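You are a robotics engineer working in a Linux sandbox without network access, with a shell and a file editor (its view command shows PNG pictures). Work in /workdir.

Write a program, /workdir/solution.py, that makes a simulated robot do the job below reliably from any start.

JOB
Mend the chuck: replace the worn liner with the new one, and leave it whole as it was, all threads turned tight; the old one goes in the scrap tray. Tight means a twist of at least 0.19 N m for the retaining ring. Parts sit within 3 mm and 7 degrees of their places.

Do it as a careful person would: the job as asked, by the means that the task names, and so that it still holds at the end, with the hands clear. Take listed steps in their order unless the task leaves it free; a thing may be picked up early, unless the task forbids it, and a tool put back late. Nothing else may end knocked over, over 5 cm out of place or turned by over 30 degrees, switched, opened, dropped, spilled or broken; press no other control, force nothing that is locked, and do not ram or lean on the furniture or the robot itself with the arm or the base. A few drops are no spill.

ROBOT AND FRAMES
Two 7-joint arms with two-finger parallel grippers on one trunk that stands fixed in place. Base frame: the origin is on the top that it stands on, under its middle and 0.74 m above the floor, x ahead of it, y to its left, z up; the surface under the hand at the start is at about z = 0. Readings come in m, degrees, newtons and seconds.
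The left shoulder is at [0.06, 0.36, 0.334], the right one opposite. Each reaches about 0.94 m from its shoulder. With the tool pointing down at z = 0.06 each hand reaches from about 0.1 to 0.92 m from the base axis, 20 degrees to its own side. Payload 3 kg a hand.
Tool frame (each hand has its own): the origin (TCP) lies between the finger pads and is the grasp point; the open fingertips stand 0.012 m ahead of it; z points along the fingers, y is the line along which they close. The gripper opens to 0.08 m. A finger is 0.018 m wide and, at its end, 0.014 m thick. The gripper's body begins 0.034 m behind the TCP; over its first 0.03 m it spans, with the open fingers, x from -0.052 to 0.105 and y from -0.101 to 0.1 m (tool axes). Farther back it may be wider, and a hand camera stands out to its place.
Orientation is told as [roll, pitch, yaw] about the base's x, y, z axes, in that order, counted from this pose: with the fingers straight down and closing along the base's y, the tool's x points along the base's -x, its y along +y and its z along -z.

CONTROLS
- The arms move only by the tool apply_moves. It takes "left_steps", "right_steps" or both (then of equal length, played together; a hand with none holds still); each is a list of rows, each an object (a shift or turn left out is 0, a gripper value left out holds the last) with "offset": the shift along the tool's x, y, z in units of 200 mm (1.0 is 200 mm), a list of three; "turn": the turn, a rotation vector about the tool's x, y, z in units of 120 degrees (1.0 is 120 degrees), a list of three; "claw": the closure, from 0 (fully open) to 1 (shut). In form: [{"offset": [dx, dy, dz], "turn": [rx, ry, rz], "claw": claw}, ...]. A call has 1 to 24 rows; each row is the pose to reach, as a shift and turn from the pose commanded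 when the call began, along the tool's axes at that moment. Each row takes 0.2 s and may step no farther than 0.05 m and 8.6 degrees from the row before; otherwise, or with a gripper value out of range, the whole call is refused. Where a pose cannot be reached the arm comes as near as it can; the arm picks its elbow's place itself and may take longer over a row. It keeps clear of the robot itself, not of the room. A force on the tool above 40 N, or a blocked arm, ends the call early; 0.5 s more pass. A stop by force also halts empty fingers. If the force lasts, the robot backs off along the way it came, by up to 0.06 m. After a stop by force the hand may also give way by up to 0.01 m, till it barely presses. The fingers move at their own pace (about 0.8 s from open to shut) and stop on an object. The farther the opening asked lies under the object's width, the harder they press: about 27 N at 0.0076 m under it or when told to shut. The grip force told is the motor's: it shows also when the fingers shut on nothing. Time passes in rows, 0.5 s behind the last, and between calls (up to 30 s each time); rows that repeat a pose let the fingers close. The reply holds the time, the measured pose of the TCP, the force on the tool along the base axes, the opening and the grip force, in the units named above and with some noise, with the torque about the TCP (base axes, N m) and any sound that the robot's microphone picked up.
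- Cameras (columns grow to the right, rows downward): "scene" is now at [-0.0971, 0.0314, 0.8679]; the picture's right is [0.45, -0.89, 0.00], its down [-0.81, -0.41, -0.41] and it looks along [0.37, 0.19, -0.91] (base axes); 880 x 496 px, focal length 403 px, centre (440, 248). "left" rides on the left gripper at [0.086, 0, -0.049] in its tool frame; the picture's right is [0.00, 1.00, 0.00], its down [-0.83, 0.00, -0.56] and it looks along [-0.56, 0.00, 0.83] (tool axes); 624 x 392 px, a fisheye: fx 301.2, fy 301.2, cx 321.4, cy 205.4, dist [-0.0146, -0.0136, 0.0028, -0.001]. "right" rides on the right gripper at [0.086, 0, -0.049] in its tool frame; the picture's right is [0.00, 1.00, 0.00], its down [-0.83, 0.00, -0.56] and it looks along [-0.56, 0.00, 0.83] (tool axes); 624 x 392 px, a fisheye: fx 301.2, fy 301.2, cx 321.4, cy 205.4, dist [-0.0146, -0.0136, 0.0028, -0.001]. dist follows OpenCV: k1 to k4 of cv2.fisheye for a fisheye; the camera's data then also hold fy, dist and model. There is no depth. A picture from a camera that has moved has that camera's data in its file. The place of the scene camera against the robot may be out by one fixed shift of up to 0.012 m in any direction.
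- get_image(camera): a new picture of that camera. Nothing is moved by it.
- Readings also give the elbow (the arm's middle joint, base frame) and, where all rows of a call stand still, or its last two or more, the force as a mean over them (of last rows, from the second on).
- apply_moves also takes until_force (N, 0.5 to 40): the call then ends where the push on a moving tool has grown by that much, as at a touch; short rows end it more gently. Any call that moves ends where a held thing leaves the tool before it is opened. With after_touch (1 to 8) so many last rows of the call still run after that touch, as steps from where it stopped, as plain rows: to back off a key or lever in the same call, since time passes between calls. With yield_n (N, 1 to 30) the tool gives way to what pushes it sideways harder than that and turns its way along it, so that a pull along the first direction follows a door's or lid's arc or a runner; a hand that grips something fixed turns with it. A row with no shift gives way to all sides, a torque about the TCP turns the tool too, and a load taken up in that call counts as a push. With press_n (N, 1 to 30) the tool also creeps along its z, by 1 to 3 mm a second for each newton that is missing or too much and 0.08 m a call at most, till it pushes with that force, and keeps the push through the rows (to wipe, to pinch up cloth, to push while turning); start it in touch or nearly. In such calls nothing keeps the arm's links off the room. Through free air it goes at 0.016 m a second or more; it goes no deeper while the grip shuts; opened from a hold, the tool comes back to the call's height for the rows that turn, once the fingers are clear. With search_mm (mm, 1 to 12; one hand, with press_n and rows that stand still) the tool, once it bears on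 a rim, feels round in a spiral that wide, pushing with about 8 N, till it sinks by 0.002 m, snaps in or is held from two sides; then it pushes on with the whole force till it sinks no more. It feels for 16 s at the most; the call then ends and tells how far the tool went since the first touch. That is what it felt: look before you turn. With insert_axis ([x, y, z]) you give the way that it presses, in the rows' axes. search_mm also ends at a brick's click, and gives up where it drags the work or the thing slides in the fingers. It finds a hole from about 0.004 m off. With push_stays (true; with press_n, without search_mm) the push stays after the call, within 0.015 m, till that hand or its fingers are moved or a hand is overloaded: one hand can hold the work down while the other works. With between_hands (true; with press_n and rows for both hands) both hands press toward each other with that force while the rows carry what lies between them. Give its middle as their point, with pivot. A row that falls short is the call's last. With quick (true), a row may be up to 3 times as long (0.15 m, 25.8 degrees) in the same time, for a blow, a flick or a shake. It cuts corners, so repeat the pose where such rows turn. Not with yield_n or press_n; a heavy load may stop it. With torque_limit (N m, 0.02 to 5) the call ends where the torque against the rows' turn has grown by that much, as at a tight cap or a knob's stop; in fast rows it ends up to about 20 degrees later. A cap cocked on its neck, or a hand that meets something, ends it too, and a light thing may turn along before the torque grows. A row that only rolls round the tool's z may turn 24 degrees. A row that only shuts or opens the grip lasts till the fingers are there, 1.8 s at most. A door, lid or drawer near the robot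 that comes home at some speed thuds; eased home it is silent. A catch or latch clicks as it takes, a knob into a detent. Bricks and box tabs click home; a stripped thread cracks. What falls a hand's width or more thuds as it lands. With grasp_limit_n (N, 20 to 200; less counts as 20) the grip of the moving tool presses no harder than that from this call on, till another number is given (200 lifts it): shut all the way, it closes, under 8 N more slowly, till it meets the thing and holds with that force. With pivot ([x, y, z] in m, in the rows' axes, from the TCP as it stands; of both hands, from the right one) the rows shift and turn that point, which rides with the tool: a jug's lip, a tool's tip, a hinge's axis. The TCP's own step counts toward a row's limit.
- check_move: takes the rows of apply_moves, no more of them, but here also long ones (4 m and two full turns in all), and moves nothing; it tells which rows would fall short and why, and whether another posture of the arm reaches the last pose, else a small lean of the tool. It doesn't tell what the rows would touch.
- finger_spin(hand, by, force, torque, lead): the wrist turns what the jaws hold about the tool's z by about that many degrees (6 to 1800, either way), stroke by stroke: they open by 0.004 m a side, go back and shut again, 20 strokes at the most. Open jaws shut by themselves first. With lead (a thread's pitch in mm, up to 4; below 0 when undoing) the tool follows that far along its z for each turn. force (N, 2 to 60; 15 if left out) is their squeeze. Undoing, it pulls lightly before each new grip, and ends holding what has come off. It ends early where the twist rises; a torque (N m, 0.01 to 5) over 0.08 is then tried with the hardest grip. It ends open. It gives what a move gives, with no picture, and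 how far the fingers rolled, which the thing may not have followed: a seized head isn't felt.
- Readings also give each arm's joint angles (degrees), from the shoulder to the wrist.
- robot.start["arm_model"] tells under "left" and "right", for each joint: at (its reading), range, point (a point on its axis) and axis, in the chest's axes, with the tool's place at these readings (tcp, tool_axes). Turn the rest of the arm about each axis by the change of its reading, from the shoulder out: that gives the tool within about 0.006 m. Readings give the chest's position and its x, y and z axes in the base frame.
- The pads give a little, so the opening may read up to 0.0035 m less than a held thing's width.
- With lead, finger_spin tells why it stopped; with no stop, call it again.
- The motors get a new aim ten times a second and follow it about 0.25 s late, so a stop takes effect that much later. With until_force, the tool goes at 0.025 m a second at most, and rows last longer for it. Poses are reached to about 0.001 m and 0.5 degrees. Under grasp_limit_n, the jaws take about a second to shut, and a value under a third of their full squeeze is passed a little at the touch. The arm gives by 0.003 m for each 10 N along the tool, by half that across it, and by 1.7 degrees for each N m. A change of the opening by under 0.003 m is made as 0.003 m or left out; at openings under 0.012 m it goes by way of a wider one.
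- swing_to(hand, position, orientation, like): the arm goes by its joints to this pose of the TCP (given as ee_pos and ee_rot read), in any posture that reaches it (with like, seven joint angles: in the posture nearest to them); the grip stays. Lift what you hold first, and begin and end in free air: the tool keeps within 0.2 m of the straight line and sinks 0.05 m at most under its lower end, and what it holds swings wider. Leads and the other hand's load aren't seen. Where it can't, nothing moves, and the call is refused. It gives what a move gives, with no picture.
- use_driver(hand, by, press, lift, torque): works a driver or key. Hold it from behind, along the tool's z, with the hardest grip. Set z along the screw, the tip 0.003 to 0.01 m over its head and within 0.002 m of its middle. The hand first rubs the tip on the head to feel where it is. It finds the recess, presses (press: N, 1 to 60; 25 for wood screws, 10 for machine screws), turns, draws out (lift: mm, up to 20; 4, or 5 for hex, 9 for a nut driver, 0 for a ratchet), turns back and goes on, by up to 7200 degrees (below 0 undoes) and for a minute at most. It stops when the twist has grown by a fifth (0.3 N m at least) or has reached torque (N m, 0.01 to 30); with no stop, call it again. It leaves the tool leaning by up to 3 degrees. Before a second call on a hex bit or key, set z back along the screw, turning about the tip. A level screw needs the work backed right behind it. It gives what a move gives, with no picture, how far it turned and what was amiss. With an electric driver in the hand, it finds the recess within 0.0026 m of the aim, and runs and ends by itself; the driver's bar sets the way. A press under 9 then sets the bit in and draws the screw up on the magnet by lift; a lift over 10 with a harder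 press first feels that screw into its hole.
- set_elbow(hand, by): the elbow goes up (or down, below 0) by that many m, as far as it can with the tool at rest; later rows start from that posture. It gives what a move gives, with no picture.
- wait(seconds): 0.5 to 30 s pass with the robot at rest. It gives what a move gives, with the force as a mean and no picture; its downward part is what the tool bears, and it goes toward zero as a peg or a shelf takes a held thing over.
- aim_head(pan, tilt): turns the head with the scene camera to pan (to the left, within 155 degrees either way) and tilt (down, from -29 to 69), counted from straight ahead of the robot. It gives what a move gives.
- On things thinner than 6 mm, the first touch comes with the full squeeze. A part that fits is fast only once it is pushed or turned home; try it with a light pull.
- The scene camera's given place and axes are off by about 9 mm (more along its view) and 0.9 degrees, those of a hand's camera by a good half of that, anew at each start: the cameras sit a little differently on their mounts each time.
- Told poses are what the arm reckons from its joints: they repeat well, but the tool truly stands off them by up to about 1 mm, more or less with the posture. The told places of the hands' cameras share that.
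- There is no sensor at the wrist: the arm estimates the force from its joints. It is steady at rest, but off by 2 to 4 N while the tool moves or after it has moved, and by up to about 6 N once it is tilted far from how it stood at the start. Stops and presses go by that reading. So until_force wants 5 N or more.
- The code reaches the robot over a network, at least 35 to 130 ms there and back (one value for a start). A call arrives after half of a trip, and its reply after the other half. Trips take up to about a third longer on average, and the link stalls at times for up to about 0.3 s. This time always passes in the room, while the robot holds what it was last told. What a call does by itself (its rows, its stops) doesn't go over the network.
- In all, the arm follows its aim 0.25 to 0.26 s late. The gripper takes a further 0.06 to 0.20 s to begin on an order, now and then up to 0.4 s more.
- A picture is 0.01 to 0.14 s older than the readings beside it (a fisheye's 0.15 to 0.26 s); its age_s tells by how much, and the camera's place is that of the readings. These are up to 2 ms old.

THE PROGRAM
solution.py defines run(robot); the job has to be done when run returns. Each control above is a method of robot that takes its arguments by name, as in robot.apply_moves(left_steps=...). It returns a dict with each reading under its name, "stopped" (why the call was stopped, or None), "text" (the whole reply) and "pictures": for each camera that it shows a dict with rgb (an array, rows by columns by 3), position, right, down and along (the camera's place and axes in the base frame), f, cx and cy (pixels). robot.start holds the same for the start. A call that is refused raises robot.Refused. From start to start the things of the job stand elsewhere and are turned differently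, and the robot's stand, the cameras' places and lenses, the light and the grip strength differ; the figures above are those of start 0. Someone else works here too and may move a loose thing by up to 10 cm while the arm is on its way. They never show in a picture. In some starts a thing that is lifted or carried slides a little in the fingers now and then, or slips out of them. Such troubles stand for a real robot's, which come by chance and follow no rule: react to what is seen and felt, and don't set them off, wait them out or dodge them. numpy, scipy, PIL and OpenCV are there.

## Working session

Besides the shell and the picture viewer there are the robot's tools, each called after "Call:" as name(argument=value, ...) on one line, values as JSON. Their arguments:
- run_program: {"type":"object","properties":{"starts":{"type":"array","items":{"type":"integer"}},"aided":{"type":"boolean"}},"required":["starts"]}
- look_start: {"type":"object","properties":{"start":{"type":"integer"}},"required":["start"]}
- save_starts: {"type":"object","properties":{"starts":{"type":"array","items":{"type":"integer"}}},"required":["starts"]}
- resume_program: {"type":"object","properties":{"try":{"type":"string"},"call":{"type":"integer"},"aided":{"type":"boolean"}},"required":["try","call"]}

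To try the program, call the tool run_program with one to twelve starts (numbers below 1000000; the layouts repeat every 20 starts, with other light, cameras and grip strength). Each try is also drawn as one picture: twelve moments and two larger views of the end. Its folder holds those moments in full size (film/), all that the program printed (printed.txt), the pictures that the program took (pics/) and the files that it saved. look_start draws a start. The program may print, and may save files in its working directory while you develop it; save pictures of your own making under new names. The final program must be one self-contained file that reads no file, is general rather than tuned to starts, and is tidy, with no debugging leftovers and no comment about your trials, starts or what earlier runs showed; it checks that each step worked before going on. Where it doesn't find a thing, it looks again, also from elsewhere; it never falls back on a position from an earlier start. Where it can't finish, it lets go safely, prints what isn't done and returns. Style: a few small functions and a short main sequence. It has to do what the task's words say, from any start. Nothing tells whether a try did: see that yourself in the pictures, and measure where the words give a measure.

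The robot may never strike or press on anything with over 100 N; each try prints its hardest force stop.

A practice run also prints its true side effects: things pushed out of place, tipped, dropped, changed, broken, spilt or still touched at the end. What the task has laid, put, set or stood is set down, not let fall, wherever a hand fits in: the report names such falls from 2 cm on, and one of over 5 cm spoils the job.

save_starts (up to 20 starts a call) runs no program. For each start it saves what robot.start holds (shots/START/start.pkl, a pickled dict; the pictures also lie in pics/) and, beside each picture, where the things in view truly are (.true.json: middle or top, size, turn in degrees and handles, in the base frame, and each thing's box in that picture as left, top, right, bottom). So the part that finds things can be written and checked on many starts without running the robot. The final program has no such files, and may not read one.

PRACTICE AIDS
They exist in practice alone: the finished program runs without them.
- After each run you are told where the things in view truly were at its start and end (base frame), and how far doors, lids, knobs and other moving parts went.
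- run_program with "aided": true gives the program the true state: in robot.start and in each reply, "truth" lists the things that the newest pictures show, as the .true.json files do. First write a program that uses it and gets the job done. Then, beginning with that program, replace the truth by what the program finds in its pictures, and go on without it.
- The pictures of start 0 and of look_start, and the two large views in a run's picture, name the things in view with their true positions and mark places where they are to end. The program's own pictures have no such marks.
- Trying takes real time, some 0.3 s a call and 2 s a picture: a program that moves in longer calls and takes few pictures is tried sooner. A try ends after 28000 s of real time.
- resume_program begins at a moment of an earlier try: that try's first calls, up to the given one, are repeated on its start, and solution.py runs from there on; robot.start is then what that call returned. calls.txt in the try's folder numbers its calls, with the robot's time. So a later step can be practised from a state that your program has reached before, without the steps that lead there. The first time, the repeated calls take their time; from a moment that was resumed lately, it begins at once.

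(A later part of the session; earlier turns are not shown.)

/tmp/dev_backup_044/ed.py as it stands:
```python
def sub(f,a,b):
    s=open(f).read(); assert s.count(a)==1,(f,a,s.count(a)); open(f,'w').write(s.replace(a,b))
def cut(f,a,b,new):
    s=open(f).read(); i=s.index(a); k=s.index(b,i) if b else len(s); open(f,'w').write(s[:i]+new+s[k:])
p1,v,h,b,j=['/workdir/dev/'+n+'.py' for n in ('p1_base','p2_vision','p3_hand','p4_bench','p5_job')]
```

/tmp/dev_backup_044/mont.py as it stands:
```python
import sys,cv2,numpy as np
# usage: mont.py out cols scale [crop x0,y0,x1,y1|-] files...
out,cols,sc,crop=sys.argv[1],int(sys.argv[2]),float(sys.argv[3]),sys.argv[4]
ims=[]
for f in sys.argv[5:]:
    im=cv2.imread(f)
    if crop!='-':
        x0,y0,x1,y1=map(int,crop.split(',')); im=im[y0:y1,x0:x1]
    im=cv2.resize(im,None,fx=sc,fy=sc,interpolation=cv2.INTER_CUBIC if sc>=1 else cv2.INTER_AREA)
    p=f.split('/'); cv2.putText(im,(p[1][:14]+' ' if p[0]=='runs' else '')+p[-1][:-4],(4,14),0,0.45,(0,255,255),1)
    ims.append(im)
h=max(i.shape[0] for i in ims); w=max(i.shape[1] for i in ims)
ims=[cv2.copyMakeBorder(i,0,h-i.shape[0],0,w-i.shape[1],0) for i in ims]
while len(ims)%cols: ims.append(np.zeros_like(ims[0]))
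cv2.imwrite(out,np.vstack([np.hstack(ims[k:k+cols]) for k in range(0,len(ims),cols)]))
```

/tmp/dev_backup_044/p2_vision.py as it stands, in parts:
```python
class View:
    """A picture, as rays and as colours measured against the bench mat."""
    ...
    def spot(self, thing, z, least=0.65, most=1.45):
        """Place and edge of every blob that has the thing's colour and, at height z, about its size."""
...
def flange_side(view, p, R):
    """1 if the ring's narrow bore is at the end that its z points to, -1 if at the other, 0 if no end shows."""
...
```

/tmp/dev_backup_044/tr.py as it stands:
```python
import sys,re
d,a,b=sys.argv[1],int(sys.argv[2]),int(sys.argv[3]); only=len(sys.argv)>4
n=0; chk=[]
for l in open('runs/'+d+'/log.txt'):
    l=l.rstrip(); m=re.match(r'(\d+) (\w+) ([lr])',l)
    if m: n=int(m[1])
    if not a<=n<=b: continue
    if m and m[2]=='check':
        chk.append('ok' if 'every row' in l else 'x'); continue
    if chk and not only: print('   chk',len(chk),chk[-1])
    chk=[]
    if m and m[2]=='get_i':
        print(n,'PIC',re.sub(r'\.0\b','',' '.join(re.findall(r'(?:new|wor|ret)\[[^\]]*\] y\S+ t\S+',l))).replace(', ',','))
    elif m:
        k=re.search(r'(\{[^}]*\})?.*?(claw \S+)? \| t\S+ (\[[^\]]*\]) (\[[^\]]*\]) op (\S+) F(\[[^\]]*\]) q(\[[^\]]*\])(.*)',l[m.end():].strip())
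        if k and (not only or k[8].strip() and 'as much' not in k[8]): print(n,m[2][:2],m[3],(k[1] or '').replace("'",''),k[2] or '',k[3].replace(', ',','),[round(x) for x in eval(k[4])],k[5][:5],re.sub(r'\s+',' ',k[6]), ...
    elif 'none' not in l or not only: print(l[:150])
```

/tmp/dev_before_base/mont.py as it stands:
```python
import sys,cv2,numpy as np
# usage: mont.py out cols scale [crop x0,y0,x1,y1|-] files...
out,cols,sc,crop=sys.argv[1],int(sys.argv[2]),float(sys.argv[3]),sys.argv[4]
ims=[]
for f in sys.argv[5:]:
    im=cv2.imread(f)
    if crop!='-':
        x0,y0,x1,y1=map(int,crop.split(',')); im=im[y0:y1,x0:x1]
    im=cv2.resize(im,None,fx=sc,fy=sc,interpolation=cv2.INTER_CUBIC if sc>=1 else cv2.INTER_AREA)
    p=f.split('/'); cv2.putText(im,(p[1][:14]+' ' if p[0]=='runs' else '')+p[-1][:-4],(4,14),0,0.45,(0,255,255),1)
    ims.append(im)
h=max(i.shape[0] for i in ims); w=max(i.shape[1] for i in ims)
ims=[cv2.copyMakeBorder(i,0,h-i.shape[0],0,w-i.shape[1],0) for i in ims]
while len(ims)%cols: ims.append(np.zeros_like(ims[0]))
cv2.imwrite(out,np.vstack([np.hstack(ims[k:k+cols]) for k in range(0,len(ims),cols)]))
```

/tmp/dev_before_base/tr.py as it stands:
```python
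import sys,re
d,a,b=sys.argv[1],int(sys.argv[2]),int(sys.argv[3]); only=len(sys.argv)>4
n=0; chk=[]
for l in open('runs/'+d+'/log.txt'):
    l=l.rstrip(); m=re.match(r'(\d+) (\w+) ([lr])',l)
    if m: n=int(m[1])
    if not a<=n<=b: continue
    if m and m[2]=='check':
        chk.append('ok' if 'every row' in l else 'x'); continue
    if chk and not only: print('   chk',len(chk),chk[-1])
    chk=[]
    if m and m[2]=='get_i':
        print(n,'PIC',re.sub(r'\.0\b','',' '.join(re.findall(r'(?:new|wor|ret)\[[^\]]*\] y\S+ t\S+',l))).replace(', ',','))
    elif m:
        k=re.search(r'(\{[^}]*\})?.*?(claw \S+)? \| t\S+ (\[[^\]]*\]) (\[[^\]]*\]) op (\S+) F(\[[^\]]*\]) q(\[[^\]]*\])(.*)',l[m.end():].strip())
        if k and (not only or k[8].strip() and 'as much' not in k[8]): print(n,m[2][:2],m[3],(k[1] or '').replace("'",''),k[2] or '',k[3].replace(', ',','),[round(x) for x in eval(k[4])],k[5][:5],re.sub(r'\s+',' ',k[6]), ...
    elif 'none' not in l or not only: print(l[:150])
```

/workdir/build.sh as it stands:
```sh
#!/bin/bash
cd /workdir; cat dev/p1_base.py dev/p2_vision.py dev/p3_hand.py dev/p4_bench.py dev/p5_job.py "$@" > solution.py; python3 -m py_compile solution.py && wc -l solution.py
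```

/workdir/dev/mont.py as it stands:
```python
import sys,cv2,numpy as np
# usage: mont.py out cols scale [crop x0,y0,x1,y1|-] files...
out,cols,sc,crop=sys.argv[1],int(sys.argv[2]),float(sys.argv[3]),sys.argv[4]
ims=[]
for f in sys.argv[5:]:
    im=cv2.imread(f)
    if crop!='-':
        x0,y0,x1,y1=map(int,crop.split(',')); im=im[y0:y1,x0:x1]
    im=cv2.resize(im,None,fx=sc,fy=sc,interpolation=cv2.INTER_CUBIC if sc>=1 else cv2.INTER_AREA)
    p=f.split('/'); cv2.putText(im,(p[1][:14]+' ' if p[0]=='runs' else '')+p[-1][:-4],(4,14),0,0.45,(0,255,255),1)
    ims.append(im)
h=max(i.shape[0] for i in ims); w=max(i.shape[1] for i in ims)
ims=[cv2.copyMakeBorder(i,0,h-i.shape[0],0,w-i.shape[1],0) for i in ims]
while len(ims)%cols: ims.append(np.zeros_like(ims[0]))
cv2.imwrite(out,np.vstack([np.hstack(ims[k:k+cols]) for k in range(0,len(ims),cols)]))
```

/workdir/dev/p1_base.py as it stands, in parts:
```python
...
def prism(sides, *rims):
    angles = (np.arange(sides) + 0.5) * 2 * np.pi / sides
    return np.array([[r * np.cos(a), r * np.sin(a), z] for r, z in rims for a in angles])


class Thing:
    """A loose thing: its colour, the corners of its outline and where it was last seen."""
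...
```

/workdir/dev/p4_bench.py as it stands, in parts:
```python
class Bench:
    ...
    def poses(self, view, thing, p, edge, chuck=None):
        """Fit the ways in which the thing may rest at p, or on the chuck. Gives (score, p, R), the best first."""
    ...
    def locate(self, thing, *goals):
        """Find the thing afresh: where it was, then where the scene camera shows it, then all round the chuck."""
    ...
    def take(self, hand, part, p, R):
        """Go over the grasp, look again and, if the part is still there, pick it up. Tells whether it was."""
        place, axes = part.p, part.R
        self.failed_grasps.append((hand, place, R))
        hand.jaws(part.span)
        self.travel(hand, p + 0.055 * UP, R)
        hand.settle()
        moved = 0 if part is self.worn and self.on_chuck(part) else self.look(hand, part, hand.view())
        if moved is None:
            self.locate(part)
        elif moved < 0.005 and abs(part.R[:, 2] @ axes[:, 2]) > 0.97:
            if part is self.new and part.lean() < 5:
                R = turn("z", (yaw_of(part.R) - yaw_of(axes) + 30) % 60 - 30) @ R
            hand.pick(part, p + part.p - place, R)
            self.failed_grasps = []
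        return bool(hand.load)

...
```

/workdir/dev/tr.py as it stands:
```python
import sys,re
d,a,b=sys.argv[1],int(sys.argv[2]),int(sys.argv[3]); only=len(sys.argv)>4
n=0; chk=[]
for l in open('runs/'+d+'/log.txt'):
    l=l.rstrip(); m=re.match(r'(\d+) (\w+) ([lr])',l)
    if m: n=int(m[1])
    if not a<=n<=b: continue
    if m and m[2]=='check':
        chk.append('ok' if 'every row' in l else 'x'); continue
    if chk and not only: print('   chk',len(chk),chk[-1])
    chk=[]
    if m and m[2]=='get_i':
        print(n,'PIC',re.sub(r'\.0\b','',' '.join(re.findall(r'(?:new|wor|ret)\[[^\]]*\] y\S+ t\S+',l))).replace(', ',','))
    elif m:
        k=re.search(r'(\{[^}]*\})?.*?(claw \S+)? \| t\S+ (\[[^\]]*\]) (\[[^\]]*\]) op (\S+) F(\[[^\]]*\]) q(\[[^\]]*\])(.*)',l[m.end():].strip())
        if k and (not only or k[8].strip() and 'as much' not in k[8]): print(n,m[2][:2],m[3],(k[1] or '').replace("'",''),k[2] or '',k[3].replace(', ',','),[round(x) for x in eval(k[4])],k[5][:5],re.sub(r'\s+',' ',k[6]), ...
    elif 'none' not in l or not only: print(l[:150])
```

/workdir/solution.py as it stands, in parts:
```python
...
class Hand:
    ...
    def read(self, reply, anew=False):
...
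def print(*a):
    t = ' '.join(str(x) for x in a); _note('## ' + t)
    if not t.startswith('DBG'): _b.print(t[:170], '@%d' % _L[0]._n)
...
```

```bash
cd /workdir && for d in runs/046_* runs/047_*; do echo -n "${d:5} "; grep " finge " $d/log.txt | sed -E 's/.*q\[[^]]*\]//' | cut -c1-150 | tr '\n' '|' | sed -E 's/left hand|right hand|the fingers//g' | cut -c1-330; echo; done | head -8; echo; cat runs/046_*/log.txt runs/047_*/log.txt | grep " finge " | sed -E 's/.*q\[[^]]*\]//; s/[0-9]+(\.[0-9]+)?/N/g; s/left|right/X/g' | sort | uniq -c; python3 dev/tr.py 047_start274 60 130 | grep -v "chk\|PIC" | cut -c1-125 | grep -n "STOP\|LOOK\|##" | head -40
```

```text
046_start221  fingers rolled: 1042.0 / strokes: 8 / stopped: the twist at the wrist rose to the torque asked for| fingers rolled: 1.0 / strokes: 2 / stopped: the twist at the wrist rose to the torque asked for|

046_start228  fingers rolled: 1032.0 / strokes: 8 / stopped: the twist at the wrist rose to the torque asked for| fingers rolled: 1.0 / strokes: 2 / stopped: the twist at the wrist rose to the torque asked for|

046_start248  fingers rolled: 1080.0 / strokes: 7| fingers rolled: 2.0 / strokes: 2 / stopped: the twist at the wrist rose to the torque asked for| fingers rolled: 1.0 / strokes: 2 / stopped: the twist at the wrist rose to the torque asked for|

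046_start258  fingers rolled: 1032.0 / strokes: 8 / stopped: the twist at the wrist rose to the torque asked for| fingers rolled: 2.0 / strokes: 2 / stopped: the twist at the wrist rose to the torque asked for|


      3  fingers rolled: N / strokes: N
     48  fingers rolled: N / strokes: N / stopped: the twist at the wrist rose to the torque asked for
4:63 ap r {until_force: 10}  [0.3307,0.0096,0.0831] [0, 0, -171] 0.055 [ 2 -2 -1] [ 20 17 30 144 -22 23 -120]  STOP 2 (right ha
11:70 ap r {until_force: 10}  [0.3307,0.0097,0.0844] [0, 0, -171] 0.055 [4 0 0] [ 18 17 32 144 -22 23 -119]  STOP 3 (right hand)
18:77 ap r {until_force: 10}  [0.3307,0.0098,0.0854] [0, 0, -171] 0.055 [ 3 -2 0] [ 18 17 32 144 -23 23 -119]  STOP 2 (right han
28:   LOOK new liner none
29:   LOOK scrap tray none
31:91 ap r {until_force: 5}  [0.4126,-0.1116,0.0179] [0, 0, 0] 0.055 [ 1 0 -3] [ 38 24 -1 147 6 9 30]  STOP 15 (right hand): F c
36:   LOOK ring [ 0.4127 -0.1098  0.0145] yaw-1.0 lean0 moved 1.9
40:   LOOK scrap tray [0.2056 0.1972 0.014 ] yaw127.0 lean0 moved 12.2
42:   LOOK worn liner [0.3304 0.0058 0.0756] yaw29.6 lean0 moved 4.8
51:   LOOK ring none
52:   LOOK new liner none
53:   LOOK scrap tray [0.2041 0.198  0.014 ] yaw-53.1 lean0 moved 1.7
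55:125 ap r {until_force: 5}  [0.204,0.1992,0.0331] [0, 0, 60] 0.022 [0 1 0] [ 78 34 -3 120 4 26 12]  STOP 14 (right hand): F ch
58:   LOOK scrap tray [0.2063 0.197  0.014 ] yaw126.9 lean0 moved 2.4
```

```bash
cd /workdir && ./build.sh && cp solution.py dev/final_candidate1.py && awk 'length>120{print FILENAME": "FNR" "length}' solution.py; grep -n "open(\|DBG\|truth\|pickle\|TODO\|start [0-9]\|run [0-9]" solution.py; grep -n "print(" solution.py; grep -n "#" solution.py; python3 -m pyflakes solution.py 2>&1 | head; python3 - <<'E'
import ast,re
src=open('/workdir/solution.py').read(); t=ast.parse(src)
fs=[(f.end_lineno-f.lineno+1,f.name) for f in ast.walk(t) if isinstance(f,ast.FunctionDef)]
print(len(fs),sorted(fs)[-6:])
for _,n in fs:
    if len(re.findall(r'\b'+n+r'\b',src))<2: print('unused',n)
for n in re.findall(r'\b[A-Z][A-Z_]{2,}\b',src):
    if len(re.findall(r'\b'+n+r'\b',src))<2 and 'cv2.'+n not in src: print('unused',n)
E
```

```text
876 solution.py
768:            print(f"{step.__name__}: {why}")
876:    print("not done: " + ", ".join(step.__name__ for step in steps) if steps else "the chuck is mended")
14:# The workpieces, in m. A seat is the height of a part's middle.
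17:BASE_AND_TABS = ((0.037, 0.045, 0.030), (0.013, 0.067, 0.010))  # half depth, half width, height
21:WALLS_AND_BINS = ((0.40, 0, 0.33), (-1, 0.65, 0.6), (0.24, 0.45, 0.08))  # how far behind and beside the chuck, height
22:TWIST = 0.32  # N m, well over the 0.19 asked for
23:SAG = 0.02  # room for a part that slides down in the fingers
25:# How far a fitted pose may stray from its first guess: x, y, z in m, then turns about them in radians.
python3.13: No module named pyflakes
94 [(18, 'measure'), (20, 'fit'), (20, 'screw_ring_on'), (20, 'unscrew'), (21, '__init__'), (24, 'plan')]
unused run
```

Call:
run_program(starts=[300,301,302,303,304,305,306,307,308,309])

```text
start 300: the program ran to its end; ended at 360 s after 176 calls; force stops 0; side effects: none; picture: runs/048_start300/film.png
truly, at the start (base frame, m): new liner middle [0.175, 0.049, 0.013], turned 94.0 degrees; retaining ring middle [0.33, 0.06, 0.077], turned -90.0 degrees; worn liner middle [0.33, 0.06, 0.073], turned -90.0 degrees; scrap tray top [0.304, 0.319, 0.004], turned -53.0 degrees; leaflet middle [0.555, 0.04, 0.133], turned -97.0 degrees; waiting bin middle [0.64, 0.61, 0.038], turned -87.0 degrees; scrap tray middle [0.304, 0.319, 0.014], turned -53.0 degrees
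truly, at the end (base frame, m): new liner middle [0.33, 0.06, 0.073], turned 89.0 degrees; retaining ring middle [0.33, 0.06, 0.077], turned -87.0 degrees; worn liner middle [0.302, 0.317, 0.017], turned -150.0 degrees; scrap tray top [0.304, 0.319, 0.004], turned -53.0 degrees
the chuck is mended

start 301: the program ran to its end; ended at 380 s after 187 calls; force stops 0; side effects: none; picture: runs/048_start301/film.png
truly, at the start (base frame, m): new liner middle [0.231, -0.244, 0.013], turned 7.0 degrees; retaining ring middle [0.18, -0.04, 0.077], turned -90.0 degrees; worn liner middle [0.18, -0.04, 0.073], turned -90.0 degrees; scrap tray top [0.177, 0.135, 0.004], turned -61.0 degrees; leaflet middle [0.448, 0.053, 0.133], turned -91.0 degrees; serviced bin middle [0.482, -0.58, 0.038], turned -92.0 degrees
truly, at the end (base frame, m): new liner middle [0.18, -0.04, 0.073], turned 31.0 degrees; retaining ring middle [0.18, -0.04, 0.077], turned -87.0 degrees; worn liner middle [0.179, 0.135, 0.017], turned -30.0 degrees; scrap tray top [0.177, 0.135, 0.004], turned -61.0 degrees
the chuck is mended

start 302: the program ran to its end; ended at 406 s after 193 calls; force stops 0; side effects: none; picture: runs/048_start302/film.png
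truly, at the start (base frame, m): new liner middle [0.21, -0.113, 0.013], turned -5.0 degrees; retaining ring middle [0.33, -0.09, 0.077], turned -90.0 degrees; worn liner middle [0.33, -0.09, 0.073], turned -90.0 degrees; scrap tray top [0.31, 0.068, 0.004], turned -114.0 degrees; leaflet middle [0.584, 0.034, 0.133], turned -76.0 degrees; scrap tray middle [0.31, 0.068, 0.014], turned -114.0 degrees
truly, at the end (base frame, m): new liner middle [0.33, -0.09, 0.073], turned -31.0 degrees; retaining ring middle [0.33, -0.09, 0.077], turned -71.0 degrees; worn liner middle [0.309, 0.068, 0.017], turned -1.0 degrees; scrap tray top [0.31, 0.067, 0.004], turned -114.0 degrees
the chuck is mended

start 303: the program ran to its end; ended at 409 s after 188 calls; force stops 0; side effects: none; picture: runs/048_start303/film.png
truly, at the start (base frame, m): new liner middle [0.184, -0.154, 0.013], turned -124.0 degrees; retaining ring middle [0.28, -0.09, 0.077], turned -90.0 degrees; worn liner middle [0.28, -0.09, 0.073], turned -90.0 degrees; scrap tray top [0.194, 0.07, 0.004], turned -95.0 degrees; serviced bin middle [0.582, -0.63, 0.038], turned -92.0 degrees; leaflet middle [0.571, -0.133, 0.133], turned -85.0 degrees
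truly, at the end (base frame, m): new liner middle [0.28, -0.09, 0.073], turned -149.0 degrees; retaining ring middle [0.28, -0.09, 0.077], turned -110.0 degrees; worn liner middle [0.197, 0.068, 0.017], turned -59.0 degrees; scrap tray top [0.194, 0.07, 0.004], turned -95.0 degrees
the chuck is mended

start 304: the program ran to its end; ended at 409 s after 190 calls; force stops 0; side effects: none; picture: runs/048_start304/film.png
truly, at the start (base frame, m): new liner middle [0.365, -0.089, 0.013], turned 85.0 degrees; retaining ring middle [0.28, -0.04, 0.077], turned -90.0 degrees; worn liner middle [0.28, -0.04, 0.073], turned -90.0 degrees; scrap tray top [0.185, 0.154, 0.004], turned -77.0 degrees; leaflet middle [0.551, 0.02, 0.133], turned -93.0 degrees; serviced bin middle [0.582, -0.58, 0.038], turned -92.0 degrees; waiting bin middle [0.59, 0.51, 0.038], turned -87.0 degrees; scrap tray middle [0.185, 0.154, 0.014], turned -77.0 degrees
truly, at the end (base frame, m): new liner middle [0.28, -0.04, 0.073], turned 90.0 degrees; retaining ring middle [0.28, -0.04, 0.077], turned -112.0 degrees; worn liner middle [0.186, 0.155, 0.017], turned -29.0 degrees; scrap tray top [0.186, 0.155, 0.004], turned -78.0 degrees
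the chuck is mended

start 305: the program ran to its end; ended at 362 s after 177 calls; force stops 0; side effects: none; picture: runs/048_start305/film.png
truly, at the start (base frame, m): new liner middle [0.326, -0.04, 0.013], turned 93.0 degrees; retaining ring middle [0.28, -0.14, 0.077], turned -90.0 degrees; worn liner middle [0.28, -0.14, 0.073], turned -90.0 degrees; scrap tray top [0.13, -0.102, 0.004], turned -103.0 degrees; leaflet middle [0.526, -0.237, 0.133], turned -109.0 degrees; serviced bin middle [0.582, -0.68, 0.038], turned -92.0 degrees
truly, at the end (base frame, m): new liner middle [0.28, -0.14, 0.073], turned 90.0 degrees; retaining ring middle [0.28, -0.14, 0.077], turned -106.0 degrees; worn liner middle [0.132, -0.103, 0.017], turned -150.0 degrees; scrap tray top [0.13, -0.102, 0.004], turned -103.0 degrees
the chuck is mended

start 306: the program ran to its end; ended at 418 s after 185 calls; force stops 0; side effects: none; picture: runs/048_start306/film.png
truly, at the start (base frame, m): new liner middle [0.434, -0.053, 0.013], turned 116.0 degrees; retaining ring middle [0.33, -0.09, 0.077], turned -90.0 degrees; worn liner middle [0.33, -0.09, 0.073], turned -90.0 degrees; scrap tray top [0.238, 0.082, 0.004], turned -52.0 degrees; waiting bin middle [0.64, 0.46, 0.038], turned -87.0 degrees; leaflet middle [0.627, -0.071, 0.133], turned -85.0 degrees
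truly, at the end (base frame, m): new liner middle [0.33, -0.09, 0.073], turned 150.0 degrees; retaining ring middle [0.33, -0.09, 0.077], turned -63.0 degrees; worn liner middle [0.238, 0.081, 0.017], turned -150.0 degrees; scrap tray top [0.238, 0.082, 0.004], turned -52.0 degrees
the chuck is mended

start 307: the program ran to its end; ended at 435 s after 255 calls; force stops 0; side effects: none; picture: runs/048_start307/film.png
truly, at the start (base frame, m): new liner middle [0.142, -0.226, 0.013], turned 89.0 degrees; retaining ring middle [0.23, -0.09, 0.077], turned -90.0 degrees; worn liner middle [0.23, -0.09, 0.073], turned -90.0 degrees; scrap tray top [0.255, 0.143, 0.004], turned -114.0 degrees; serviced bin middle [0.532, -0.63, 0.038], turned -92.0 degrees; leaflet middle [0.456, -0.214, 0.133], turned -86.0 degrees; scrap tray middle [0.255, 0.143, 0.014], turned -114.0 degrees
truly, at the end (base frame, m): new liner middle [0.23, -0.09, 0.073], turned 149.0 degrees; retaining ring middle [0.23, -0.09, 0.077], turned -98.0 degrees; worn liner middle [0.256, 0.142, 0.017], turned -59.0 degrees; scrap tray top [0.255, 0.144, 0.004], turned -114.0 degrees
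fit_new_liner: the left hand was held up: out of reach
the chuck is mended

start 308: the program ran to its end; ended at 412 s after 201 calls; force stops 0; side effects: none; picture: runs/048_start308/film.png
truly, at the start (base frame, m): new liner middle [0.285, -0.236, 0.013], turned 76.0 degrees; retaining ring middle [0.33, -0.09, 0.077], turned -90.0 degrees; worn liner middle [0.33, -0.09, 0.073], turned -90.0 degrees; scrap tray top [0.222, 0.076, 0.004], turned -70.0 degrees; leaflet middle [0.584, -0.108, 0.133], turned -105.0 degrees; waiting bin middle [0.64, 0.46, 0.038], turned -87.0 degrees; serviced bin middle [0.632, -0.63, 0.038], turned -92.0 degrees
truly, at the end (base frame, m): new liner middle [0.33, -0.09, 0.073], turned 89.0 degrees; retaining ring middle [0.33, -0.09, 0.077], turned 3.0 degrees; worn liner middle [0.225, 0.075, 0.017], turned -30.0 degrees; scrap tray top [0.223, 0.076, 0.004], turned -70.0 degrees
the chuck is mended

start 309: the program ran to its end; ended at 520 s after 271 calls; force stops 0; side effects: none; picture: runs/048_start309/film.png
truly, at the start (base frame, m): new liner middle [0.411, -0.063, 0.013], turned 45.0 degrees; retaining ring middle [0.33, -0.09, 0.077], turned -90.0 degrees; worn liner middle [0.33, -0.09, 0.073], turned -90.0 degrees; scrap tray top [0.242, 0.145, 0.004], turned -98.0 degrees; leaflet middle [0.601, 0.005, 0.133], turned -99.0 degrees; waiting bin middle [0.64, 0.46, 0.038], turned -87.0 degrees
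truly, at the end (base frame, m): new liner middle [0.33, -0.09, 0.073], turned 30.0 degrees; retaining ring middle [0.33, -0.09, 0.077], turned -69.0 degrees; worn liner middle [0.244, 0.144, 0.017], turned -60.0 degrees; scrap tray top [0.242, 0.145, 0.004], turned -98.0 degrees
fit_new_liner: the new liner slipped out of the fingers
the chuck is mended
```

Call:
run_program(starts=[310,311,312,313,314,315,316,317,318,319])

```text
start 310: the program ran to its end; ended at 384 s after 190 calls; force stops 0; side effects: none; picture: runs/049_start310/film.png
truly, at the start (base frame, m): new liner middle [0.416, -0.13, 0.013], turned -176.0 degrees; retaining ring middle [0.33, -0.14, 0.077], turned -90.0 degrees; worn liner middle [0.33, -0.14, 0.073], turned -90.0 degrees; scrap tray top [0.332, 0.083, 0.004], turned -65.0 degrees; leaflet middle [0.579, -0.18, 0.133], turned -90.0 degrees; waiting bin middle [0.64, 0.41, 0.038], turned -87.0 degrees; scrap tray middle [0.332, 0.083, 0.014], turned -65.0 degrees
truly, at the end (base frame, m): new liner middle [0.33, -0.14, 0.073], turned 151.0 degrees; retaining ring middle [0.33, -0.14, 0.077], turned -77.0 degrees; worn liner middle [0.334, 0.084, 0.017], turned -121.0 degrees; scrap tray top [0.333, 0.083, 0.004], turned -65.0 degrees
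the chuck is mended

start 311: the program ran to its end; ended at 414 s after 210 calls; force stops 0; side effects: none; picture: runs/049_start311/film.png
truly, at the start (base frame, m): new liner middle [0.312, -0.107, 0.013], turned 104.0 degrees; retaining ring middle [0.33, 0.01, 0.077], turned -90.0 degrees; worn liner middle [0.33, 0.01, 0.073], turned -90.0 degrees; scrap tray top [0.256, 0.267, 0.004], turned -124.0 degrees; leaflet middle [0.556, -0.019, 0.133], turned -86.0 degrees; waiting bin middle [0.64, 0.56, 0.038], turned -87.0 degrees
truly, at the end (base frame, m): new liner middle [0.33, 0.01, 0.073], turned 90.0 degrees; retaining ring middle [0.33, 0.01, 0.077], turned -45.0 degrees; worn liner middle [0.257, 0.265, 0.017], turned -90.0 degrees; scrap tray top [0.256, 0.267, 0.004], turned -124.0 degrees
take_ring_off: the ring slipped out of the fingers
the chuck is mended

start 312: the program ran to its end; ended at 404 s after 188 calls; force stops 0; side effects: none; picture: runs/049_start312/film.png
truly, at the start (base frame, m): new liner middle [0.29, -0.138, 0.013], turned -110.0 degrees; retaining ring middle [0.33, 0.11, 0.077], turned -90.0 degrees; worn liner middle [0.33, 0.11, 0.073], turned -90.0 degrees; scrap tray top [0.238, 0.217, 0.004], turned -72.0 degrees; leaflet middle [0.575, 0.129, 0.133], turned -85.0 degrees; scrap tray middle [0.238, 0.217, 0.014], turned -72.0 degrees
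truly, at the end (base frame, m): new liner middle [0.33, 0.11, 0.073], turned -91.0 degrees; retaining ring middle [0.33, 0.11, 0.077], turned -102.0 degrees; worn liner middle [0.242, 0.215, 0.017], turned -29.0 degrees; scrap tray top [0.238, 0.217, 0.004], turned -72.0 degrees
the chuck is mended

start 313: the program ran to its end; ended at 390 s after 193 calls; force stops 0; side effects: none; picture: runs/049_start313/film.png
truly, at the start (base frame, m): new liner middle [0.301, 0.032, 0.013], turned 59.0 degrees; retaining ring middle [0.23, -0.04, 0.077], turned -90.0 degrees; worn liner middle [0.23, -0.04, 0.073], turned -90.0 degrees; scrap tray top [0.209, 0.212, 0.004], turned -73.0 degrees; leaflet middle [0.497, -0.006, 0.133], turned -105.0 degrees; waiting bin middle [0.54, 0.51, 0.038], turned -87.0 degrees
truly, at the end (base frame, m): new liner middle [0.23, -0.04, 0.073], turned 30.0 degrees; retaining ring middle [0.23, -0.04, 0.077], turned -85.0 degrees; worn liner middle [0.211, 0.212, 0.017], turned -30.0 degrees; scrap tray top [0.209, 0.212, 0.004], turned -73.0 degrees
the chuck is mended

start 314: the program ran to its end; ended at 440 s after 210 calls; force stops 0; side effects: none; picture: runs/049_start314/film.png
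truly, at the start (base frame, m): new liner middle [0.271, -0.155, 0.013], turned 140.0 degrees; retaining ring middle [0.33, 0.01, 0.077], turned -90.0 degrees; worn liner middle [0.33, 0.01, 0.073], turned -90.0 degrees; scrap tray top [0.204, 0.199, 0.004], turned -53.0 degrees; leaflet middle [0.582, 0.047, 0.133], turned -79.0 degrees; serviced bin middle [0.632, -0.53, 0.038], turned -92.0 degrees
truly, at the end (base frame, m): new liner middle [0.33, 0.01, 0.073], turned 150.0 degrees; retaining ring middle [0.33, 0.01, 0.077], turned -95.0 degrees; worn liner middle [0.205, 0.199, 0.017], turned -150.0 degrees; scrap tray top [0.204, 0.2, 0.004], turned -53.0 degrees
the chuck is mended

start 315: the program ran to its end; ended at 416 s after 200 calls; force stops 0; side effects: none; picture: runs/049_start315/film.png
truly, at the start (base frame, m): new liner middle [0.222, -0.048, 0.013], turned -31.0 degrees; retaining ring middle [0.33, -0.09, 0.077], turned -90.0 degrees; worn liner middle [0.33, -0.09, 0.073], turned -90.0 degrees; scrap tray top [0.255, 0.159, 0.004], turned -73.0 degrees; leaflet middle [0.59, 0.003, 0.133], turned -98.0 degrees; scrap tray middle [0.255, 0.159, 0.014], turned -73.0 degrees; serviced bin middle [0.632, -0.63, 0.038], turned -92.0 degrees; waiting bin middle [0.64, 0.46, 0.038], turned -87.0 degrees
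truly, at the end (base frame, m): new liner middle [0.33, -0.09, 0.073], turned -31.0 degrees; retaining ring middle [0.33, -0.09, 0.077], turned -70.0 degrees; worn liner middle [0.258, 0.159, 0.017], turned -30.0 degrees; scrap tray top [0.255, 0.159, 0.004], turned -73.0 degrees
the chuck is mended

start 316: the program ran to its end; ended at 441 s after 227 calls; force stops 0; side effects: none; picture: runs/049_start316/film.png
truly, at the start (base frame, m): new liner middle [0.39, 0.084, 0.013], turned 18.0 degrees; retaining ring middle [0.33, 0.01, 0.077], turned -90.0 degrees; worn liner middle [0.33, 0.01, 0.073], turned -90.0 degrees; scrap tray top [0.277, 0.239, 0.004], turned -123.0 degrees; leaflet middle [0.552, -0.006, 0.133], turned -97.0 degrees; scrap tray middle [0.277, 0.239, 0.014], turned -123.0 degrees; waiting bin middle [0.64, 0.56, 0.038], turned -87.0 degrees
truly, at the end (base frame, m): new liner middle [0.33, 0.01, 0.073], turned 31.0 degrees; retaining ring middle [0.33, 0.01, 0.077], turned 126.0 degrees; worn liner middle [0.275, 0.236, 0.017], turned -88.0 degrees; scrap tray top [0.277, 0.24, 0.004], turned -123.0 degrees
the chuck is mended

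start 317: the program ran to its end; ended at 421 s after 255 calls; force stops 0; side effects: none; picture: runs/049_start317/film.png
truly, at the start (base frame, m): new liner middle [0.133, -0.25, 0.013], turned -10.0 degrees; retaining ring middle [0.23, 0.01, 0.077], turned -90.0 degrees; worn liner middle [0.23, 0.01, 0.073], turned -90.0 degrees; scrap tray top [0.221, 0.216, 0.004], turned -102.0 degrees; leaflet middle [0.479, -0.013, 0.133], turned -70.0 degrees; serviced bin middle [0.532, -0.53, 0.038], turned -92.0 degrees
truly, at the end (base frame, m): new liner middle [0.23, 0.01, 0.073], turned -90.0 degrees; retaining ring middle [0.23, 0.01, 0.077], turned 0.0 degrees; worn liner middle [0.223, 0.214, 0.017], turned -59.0 degrees; scrap tray top [0.222, 0.217, 0.004], turned -102.0 degrees
fit_new_liner: the new liner slipped out of the fingers
the chuck is mended

start 318: the program ran to its end; ended at 361 s after 176 calls; force stops 0; side effects: none; picture: runs/049_start318/film.png
truly, at the start (base frame, m): new liner middle [0.281, 0.149, 0.013], turned 7.0 degrees; retaining ring middle [0.33, 0.06, 0.077], turned -90.0 degrees; worn liner middle [0.33, 0.06, 0.073], turned -90.0 degrees; scrap tray top [0.322, 0.281, 0.004], turned -72.0 degrees; leaflet middle [0.584, -0.074, 0.133], turned -83.0 degrees; waiting bin middle [0.64, 0.61, 0.038], turned -87.0 degrees; scrap tray middle [0.322, 0.281, 0.014], turned -72.0 degrees
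truly, at the end (base frame, m): new liner middle [0.33, 0.06, 0.073], turned 30.0 degrees; retaining ring middle [0.33, 0.06, 0.077], turned -87.0 degrees; worn liner middle [0.324, 0.281, 0.017], turned -30.0 degrees; scrap tray top [0.322, 0.282, 0.004], turned -72.0 degrees
the chuck is mended

start 319: the program ran to its end; ended at 432 s after 191 calls; force stops 0; side effects: none; picture: runs/049_start319/film.png
truly, at the start (base frame, m): new liner middle [0.215, -0.297, 0.013], turned 53.0 degrees; retaining ring middle [0.28, -0.09, 0.077], turned -90.0 degrees; worn liner middle [0.28, -0.09, 0.073], turned -90.0 degrees; scrap tray top [0.155, 0.015, 0.004], turned -104.0 degrees; leaflet middle [0.521, -0.054, 0.133], turned -99.0 degrees; serviced bin middle [0.582, -0.63, 0.038], turned -92.0 degrees
truly, at the end (base frame, m): new liner middle [0.28, -0.09, 0.073], turned 90.0 degrees; retaining ring middle [0.28, -0.09, 0.077], turned -158.0 degrees; worn liner middle [0.157, 0.015, 0.017], turned -150.0 degrees; scrap tray top [0.155, 0.015, 0.004], turned -104.0 degrees
the chuck is mended
```

View /workdir/runs/049_start316/film.png

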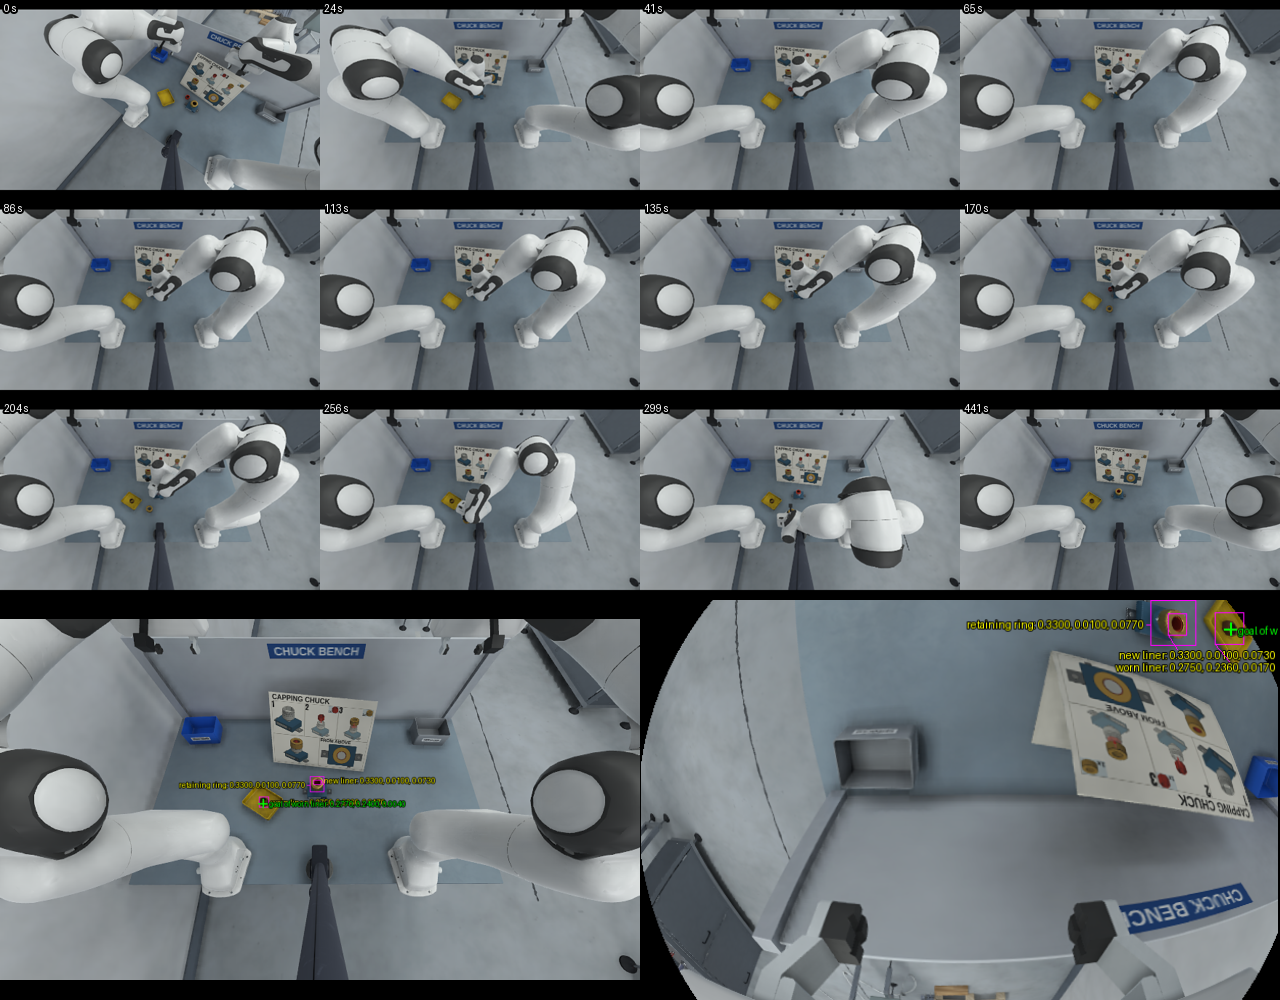

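```bash
cd /workdir; awk '{printf "%s:%s ", $1, substr($4,1,3)}' runs/049_start316/calls.txt | fold -w 200; echo; ls runs/049_start316/pics/*.png | xargs -n1 basename | tr '\n' ' '; cmp solution.py dev/final_candidate1.py && echo same
```

```text
1:app 2:swi 3:app 4:swi 5:aim 6:get 7:swi 8:che 9:app 10:app 11:get 12:che 13:app 14:get 15:che 16:app 17:get 18:che 19:app 20:app 21:swi 22:swi 23:che 24:app 25:app 26:get 27:che 28:app 29:get 30:che
 31:app 32:get 33:che 34:app 35:get 36:app 37:app 38:app 39:app 40:app 41:app 42:app 43:app 44:app 45:app 46:app 47:app 48:app 49:app 50:app 51:app 52:app 53:app 54:app 55:app 56:app 57:app 58:app 59:
app 60:app 61:app 62:app 63:app 64:app 65:app 66:app 67:app 68:app 69:app 70:app 71:app 72:app 73:app 74:app 75:app 76:app 77:app 78:app 79:che 80:app 81:get 82:che 83:app 84:app 85:app 86:che 87:app 
88:get 89:che 90:app 91:get 92:che 93:app 94:get 95:che 96:app 97:app 98:app 99:app 100:app 101:app 102:app 103:che 104:app 105:get 106:che 107:app 108:app 109:app 110:che 111:app 112:get 113:che 114:
app 115:get 116:che 117:app 118:get 119:che 120:app 121:app 122:app 123:get 124:app 125:app 126:app 127:app 128:app 129:app 130:app 131:app 132:app 133:che 134:app 135:app 136:get 137:che 138:app 139:
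get 140:che 141:app 142:get 143:che 144:app 145:get 146:che 147:app 148:app 149:app 150:get 151:che 152:app 153:che 154:app 155:app 156:app 157:get 158:app 159:app 160:app 161:app 162:che 163:app 164:
app 165:get 166:che 167:app 168:app 169:app 170:che 171:app 172:app 173:get 174:che 175:app 176:che 177:app 178:app 179:app 180:app 181:get 182:app 183:app 184:app 185:app 186:che 187:app 188:get 189:
che 190:app 191:app 192:app 193:che 194:app 195:get 196:che 197:app 198:app 199:app 200:get 201:app 202:app 203:app 204:app 205:app 206:app 207:app 208:app 209:app 210:app 211:app 212:fin 213:fin 214:
app 215:che 216:app 217:get 218:che 219:app 220:get 221:che 222:app 223:get 224:che 225:app 226:app 227:swi 
000_left.png 000_right.png 000_scene.png 007_scene.png 013_left.png 016_left.png 020_left.png 032_right.png 035_right.png 039_right.png 042_right.png 101_right.png 109_right.png 113_right.png 116_right.png 129_right.png 137_right.png 140_right.png 143_right.png 149_right.png 164_right.png 167_right.png 171_right.png 174_right.png 179_right.png 187_right.png 196_right.png 205_right.png 214_right.png 221_right.png 229_right.png 234_right.png 253_right.png 256_right.png 260_right.png same
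```

```bash
cd /workdir && D=runs/049_start316/pics; python3 dev/mont.py /tmp/a.png 3 0.72 - $D/101_right.png $D/109_right.png $D/179_right.png $D/187_right.png $D/196_right.png $D/205_right.png $D/214_right.png $D/221_right.png $D/229_right.png
```

```text
(no output)
```

View /tmp/a.png

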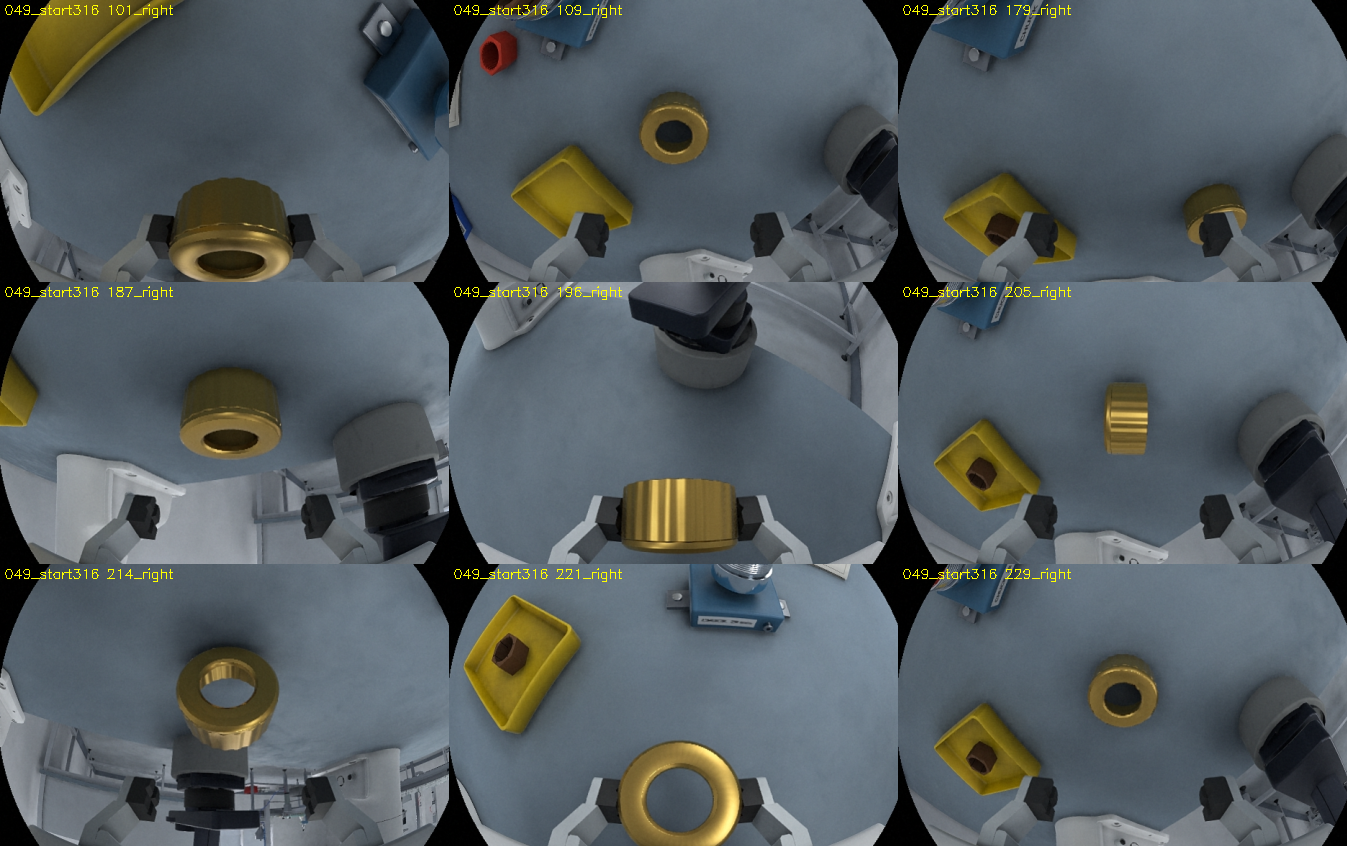

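```bash
cd /workdir; cat > dev/side316.py <<'E'
import json,sys,numpy as np,cv2
sys.path.insert(0,'/workdir'); import solution as S
ring=S.Thing("ring", "gold", S.prism(32, (0.028, -0.0145), (0.028, 0.013), (0.0265, 0.0145)))
class B(S.Bench):
    def __init__(s): s.ring=ring; s.tray=S.Thing('t','yellow',ring.corners)
for n in sys.argv[2:]:
    f='%s/pics/%s'%(sys.argv[1],n); j=json.load(open(f+'.json'))
    pic={k:(np.array(v) if isinstance(v,list) else v) for k,v in j.items()}; pic['rgb']=cv2.imread(f+'.png')[...,::-1]
    v=S.View(pic)
    for p,e in v.spot(ring,0.0145,most=1.6):
        sc,p,R=B().poses(v,ring,p,e)[0]
        print(n,round(sc,2),p.round(3),R[:,2].round(2),S.flange_side(v,p,R))
E
python3 dev/side316.py runs/049_start316 109_right 179_right 187_right 205_right 214_right 229_right 234_right
echo; for d in runs/04[1-7]_*; do [ -f $d/log.txt ] && grep -H "LOOK ring" $d/log.txt | grep -E "lean1[5-8][0-9]" | cut -c6-110; done | head -20; cat runs/04[1-7]_*/log.txt | grep -c "LOOK ring \["
```

```text
109_right 0.43 [0.205 0.087 0.014] [0. 0. 1.] 1.0
179_right 0.48 [0.106 0.105 0.009] [-0.01  0.01  1.  ] 0.0
187_right 0.42 [0.106 0.102 0.014] [-0.  0.  1.] 1.0
205_right 0.73 [0.163 0.064 0.028] [-0.87 -0.5  -0.  ] 0
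214_right 0.72 [0.157 0.061 0.026] [0.86 0.5  0.07] 1.0
229_right 0.48 [0.166 0.064 0.014] [ 0. -0.  1.] 1.0
234_right 0.75 [0.165 0.065 0.01 ] [ 0.03 -0.05  1.  ] 1.0

041_start221/log.txt:   LOOK ring [ 0.3087 -0.1804  0.0145] yaw-179.9 lean180 moved 200.8
304
```

```bash
cd /workdir && cat > /tmp/e.py <<'E'
exec(open('/workdir/dev/ed.py').read())
sub(b,'''        if moved is None:
            self.locate(part)
        elif moved < 0.005 and abs(part.R[:, 2] @ axes[:, 2]) > 0.97:''','''        alike = part.R[:, 2] @ axes[:, 2]
        if moved is None:
            self.locate(part)
        elif moved < 0.005 and (alike if part is self.ring else abs(alike)) > 0.97:''')
E
python3 /tmp/e.py && ./build.sh dev/logger.py dev/drops.py && cat dev/drops.py
```

```text
948 solution.py

# ---- dev: drop parts on purpose while they are carried near the chuck
_go, _init = Hand.go, Bench.__init__
_S = {}
def _in(s, robot):
    _init(s, robot); _S['b'] = s
    _S['rng'] = np.random.default_rng(int(abs(robot.start['left_ee_pos'][0] * 1e4) + robot.start['pictures']['scene']['rgb'].astype(int).sum() % 1000))
    _S['left'] = {'ring': 2, 'new liner': 1, 'worn liner': 1}
Bench.__init__ = _in
def _dropgo(s, poses):
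    b, rng = _S['b'], _S['rng']
    near = [k for k, (p, R) in enumerate(poses) if s.load and p[2] > 0.085 and apart(p, b.chuck) < 0.06]
    if len(near) > 1 and len(poses) > 4 and _S['left'][s.load[0].name] > 0 and rng.random() < 0.75:
        part = s.load[0]; _S['left'][part.name] -= 1
        k = max(0, int(rng.choice(near)) - 1)
        if k > 12: _go(s, poses[:k - 6]); poses = poses[k - 6:]; k = 6
        poses = poses[:k + 3]; rows = s.rows(poses)
        for r in rows[k:]: r['claw'] = 0.0
        s.aim, s.load = poses[-1], None
        s.send(rows)
        part.p = at(s.p, part.half[2])
        raise Trouble('DROP ' + part.name)
    _go(s, poses)
Hand.go = _dropgo
```

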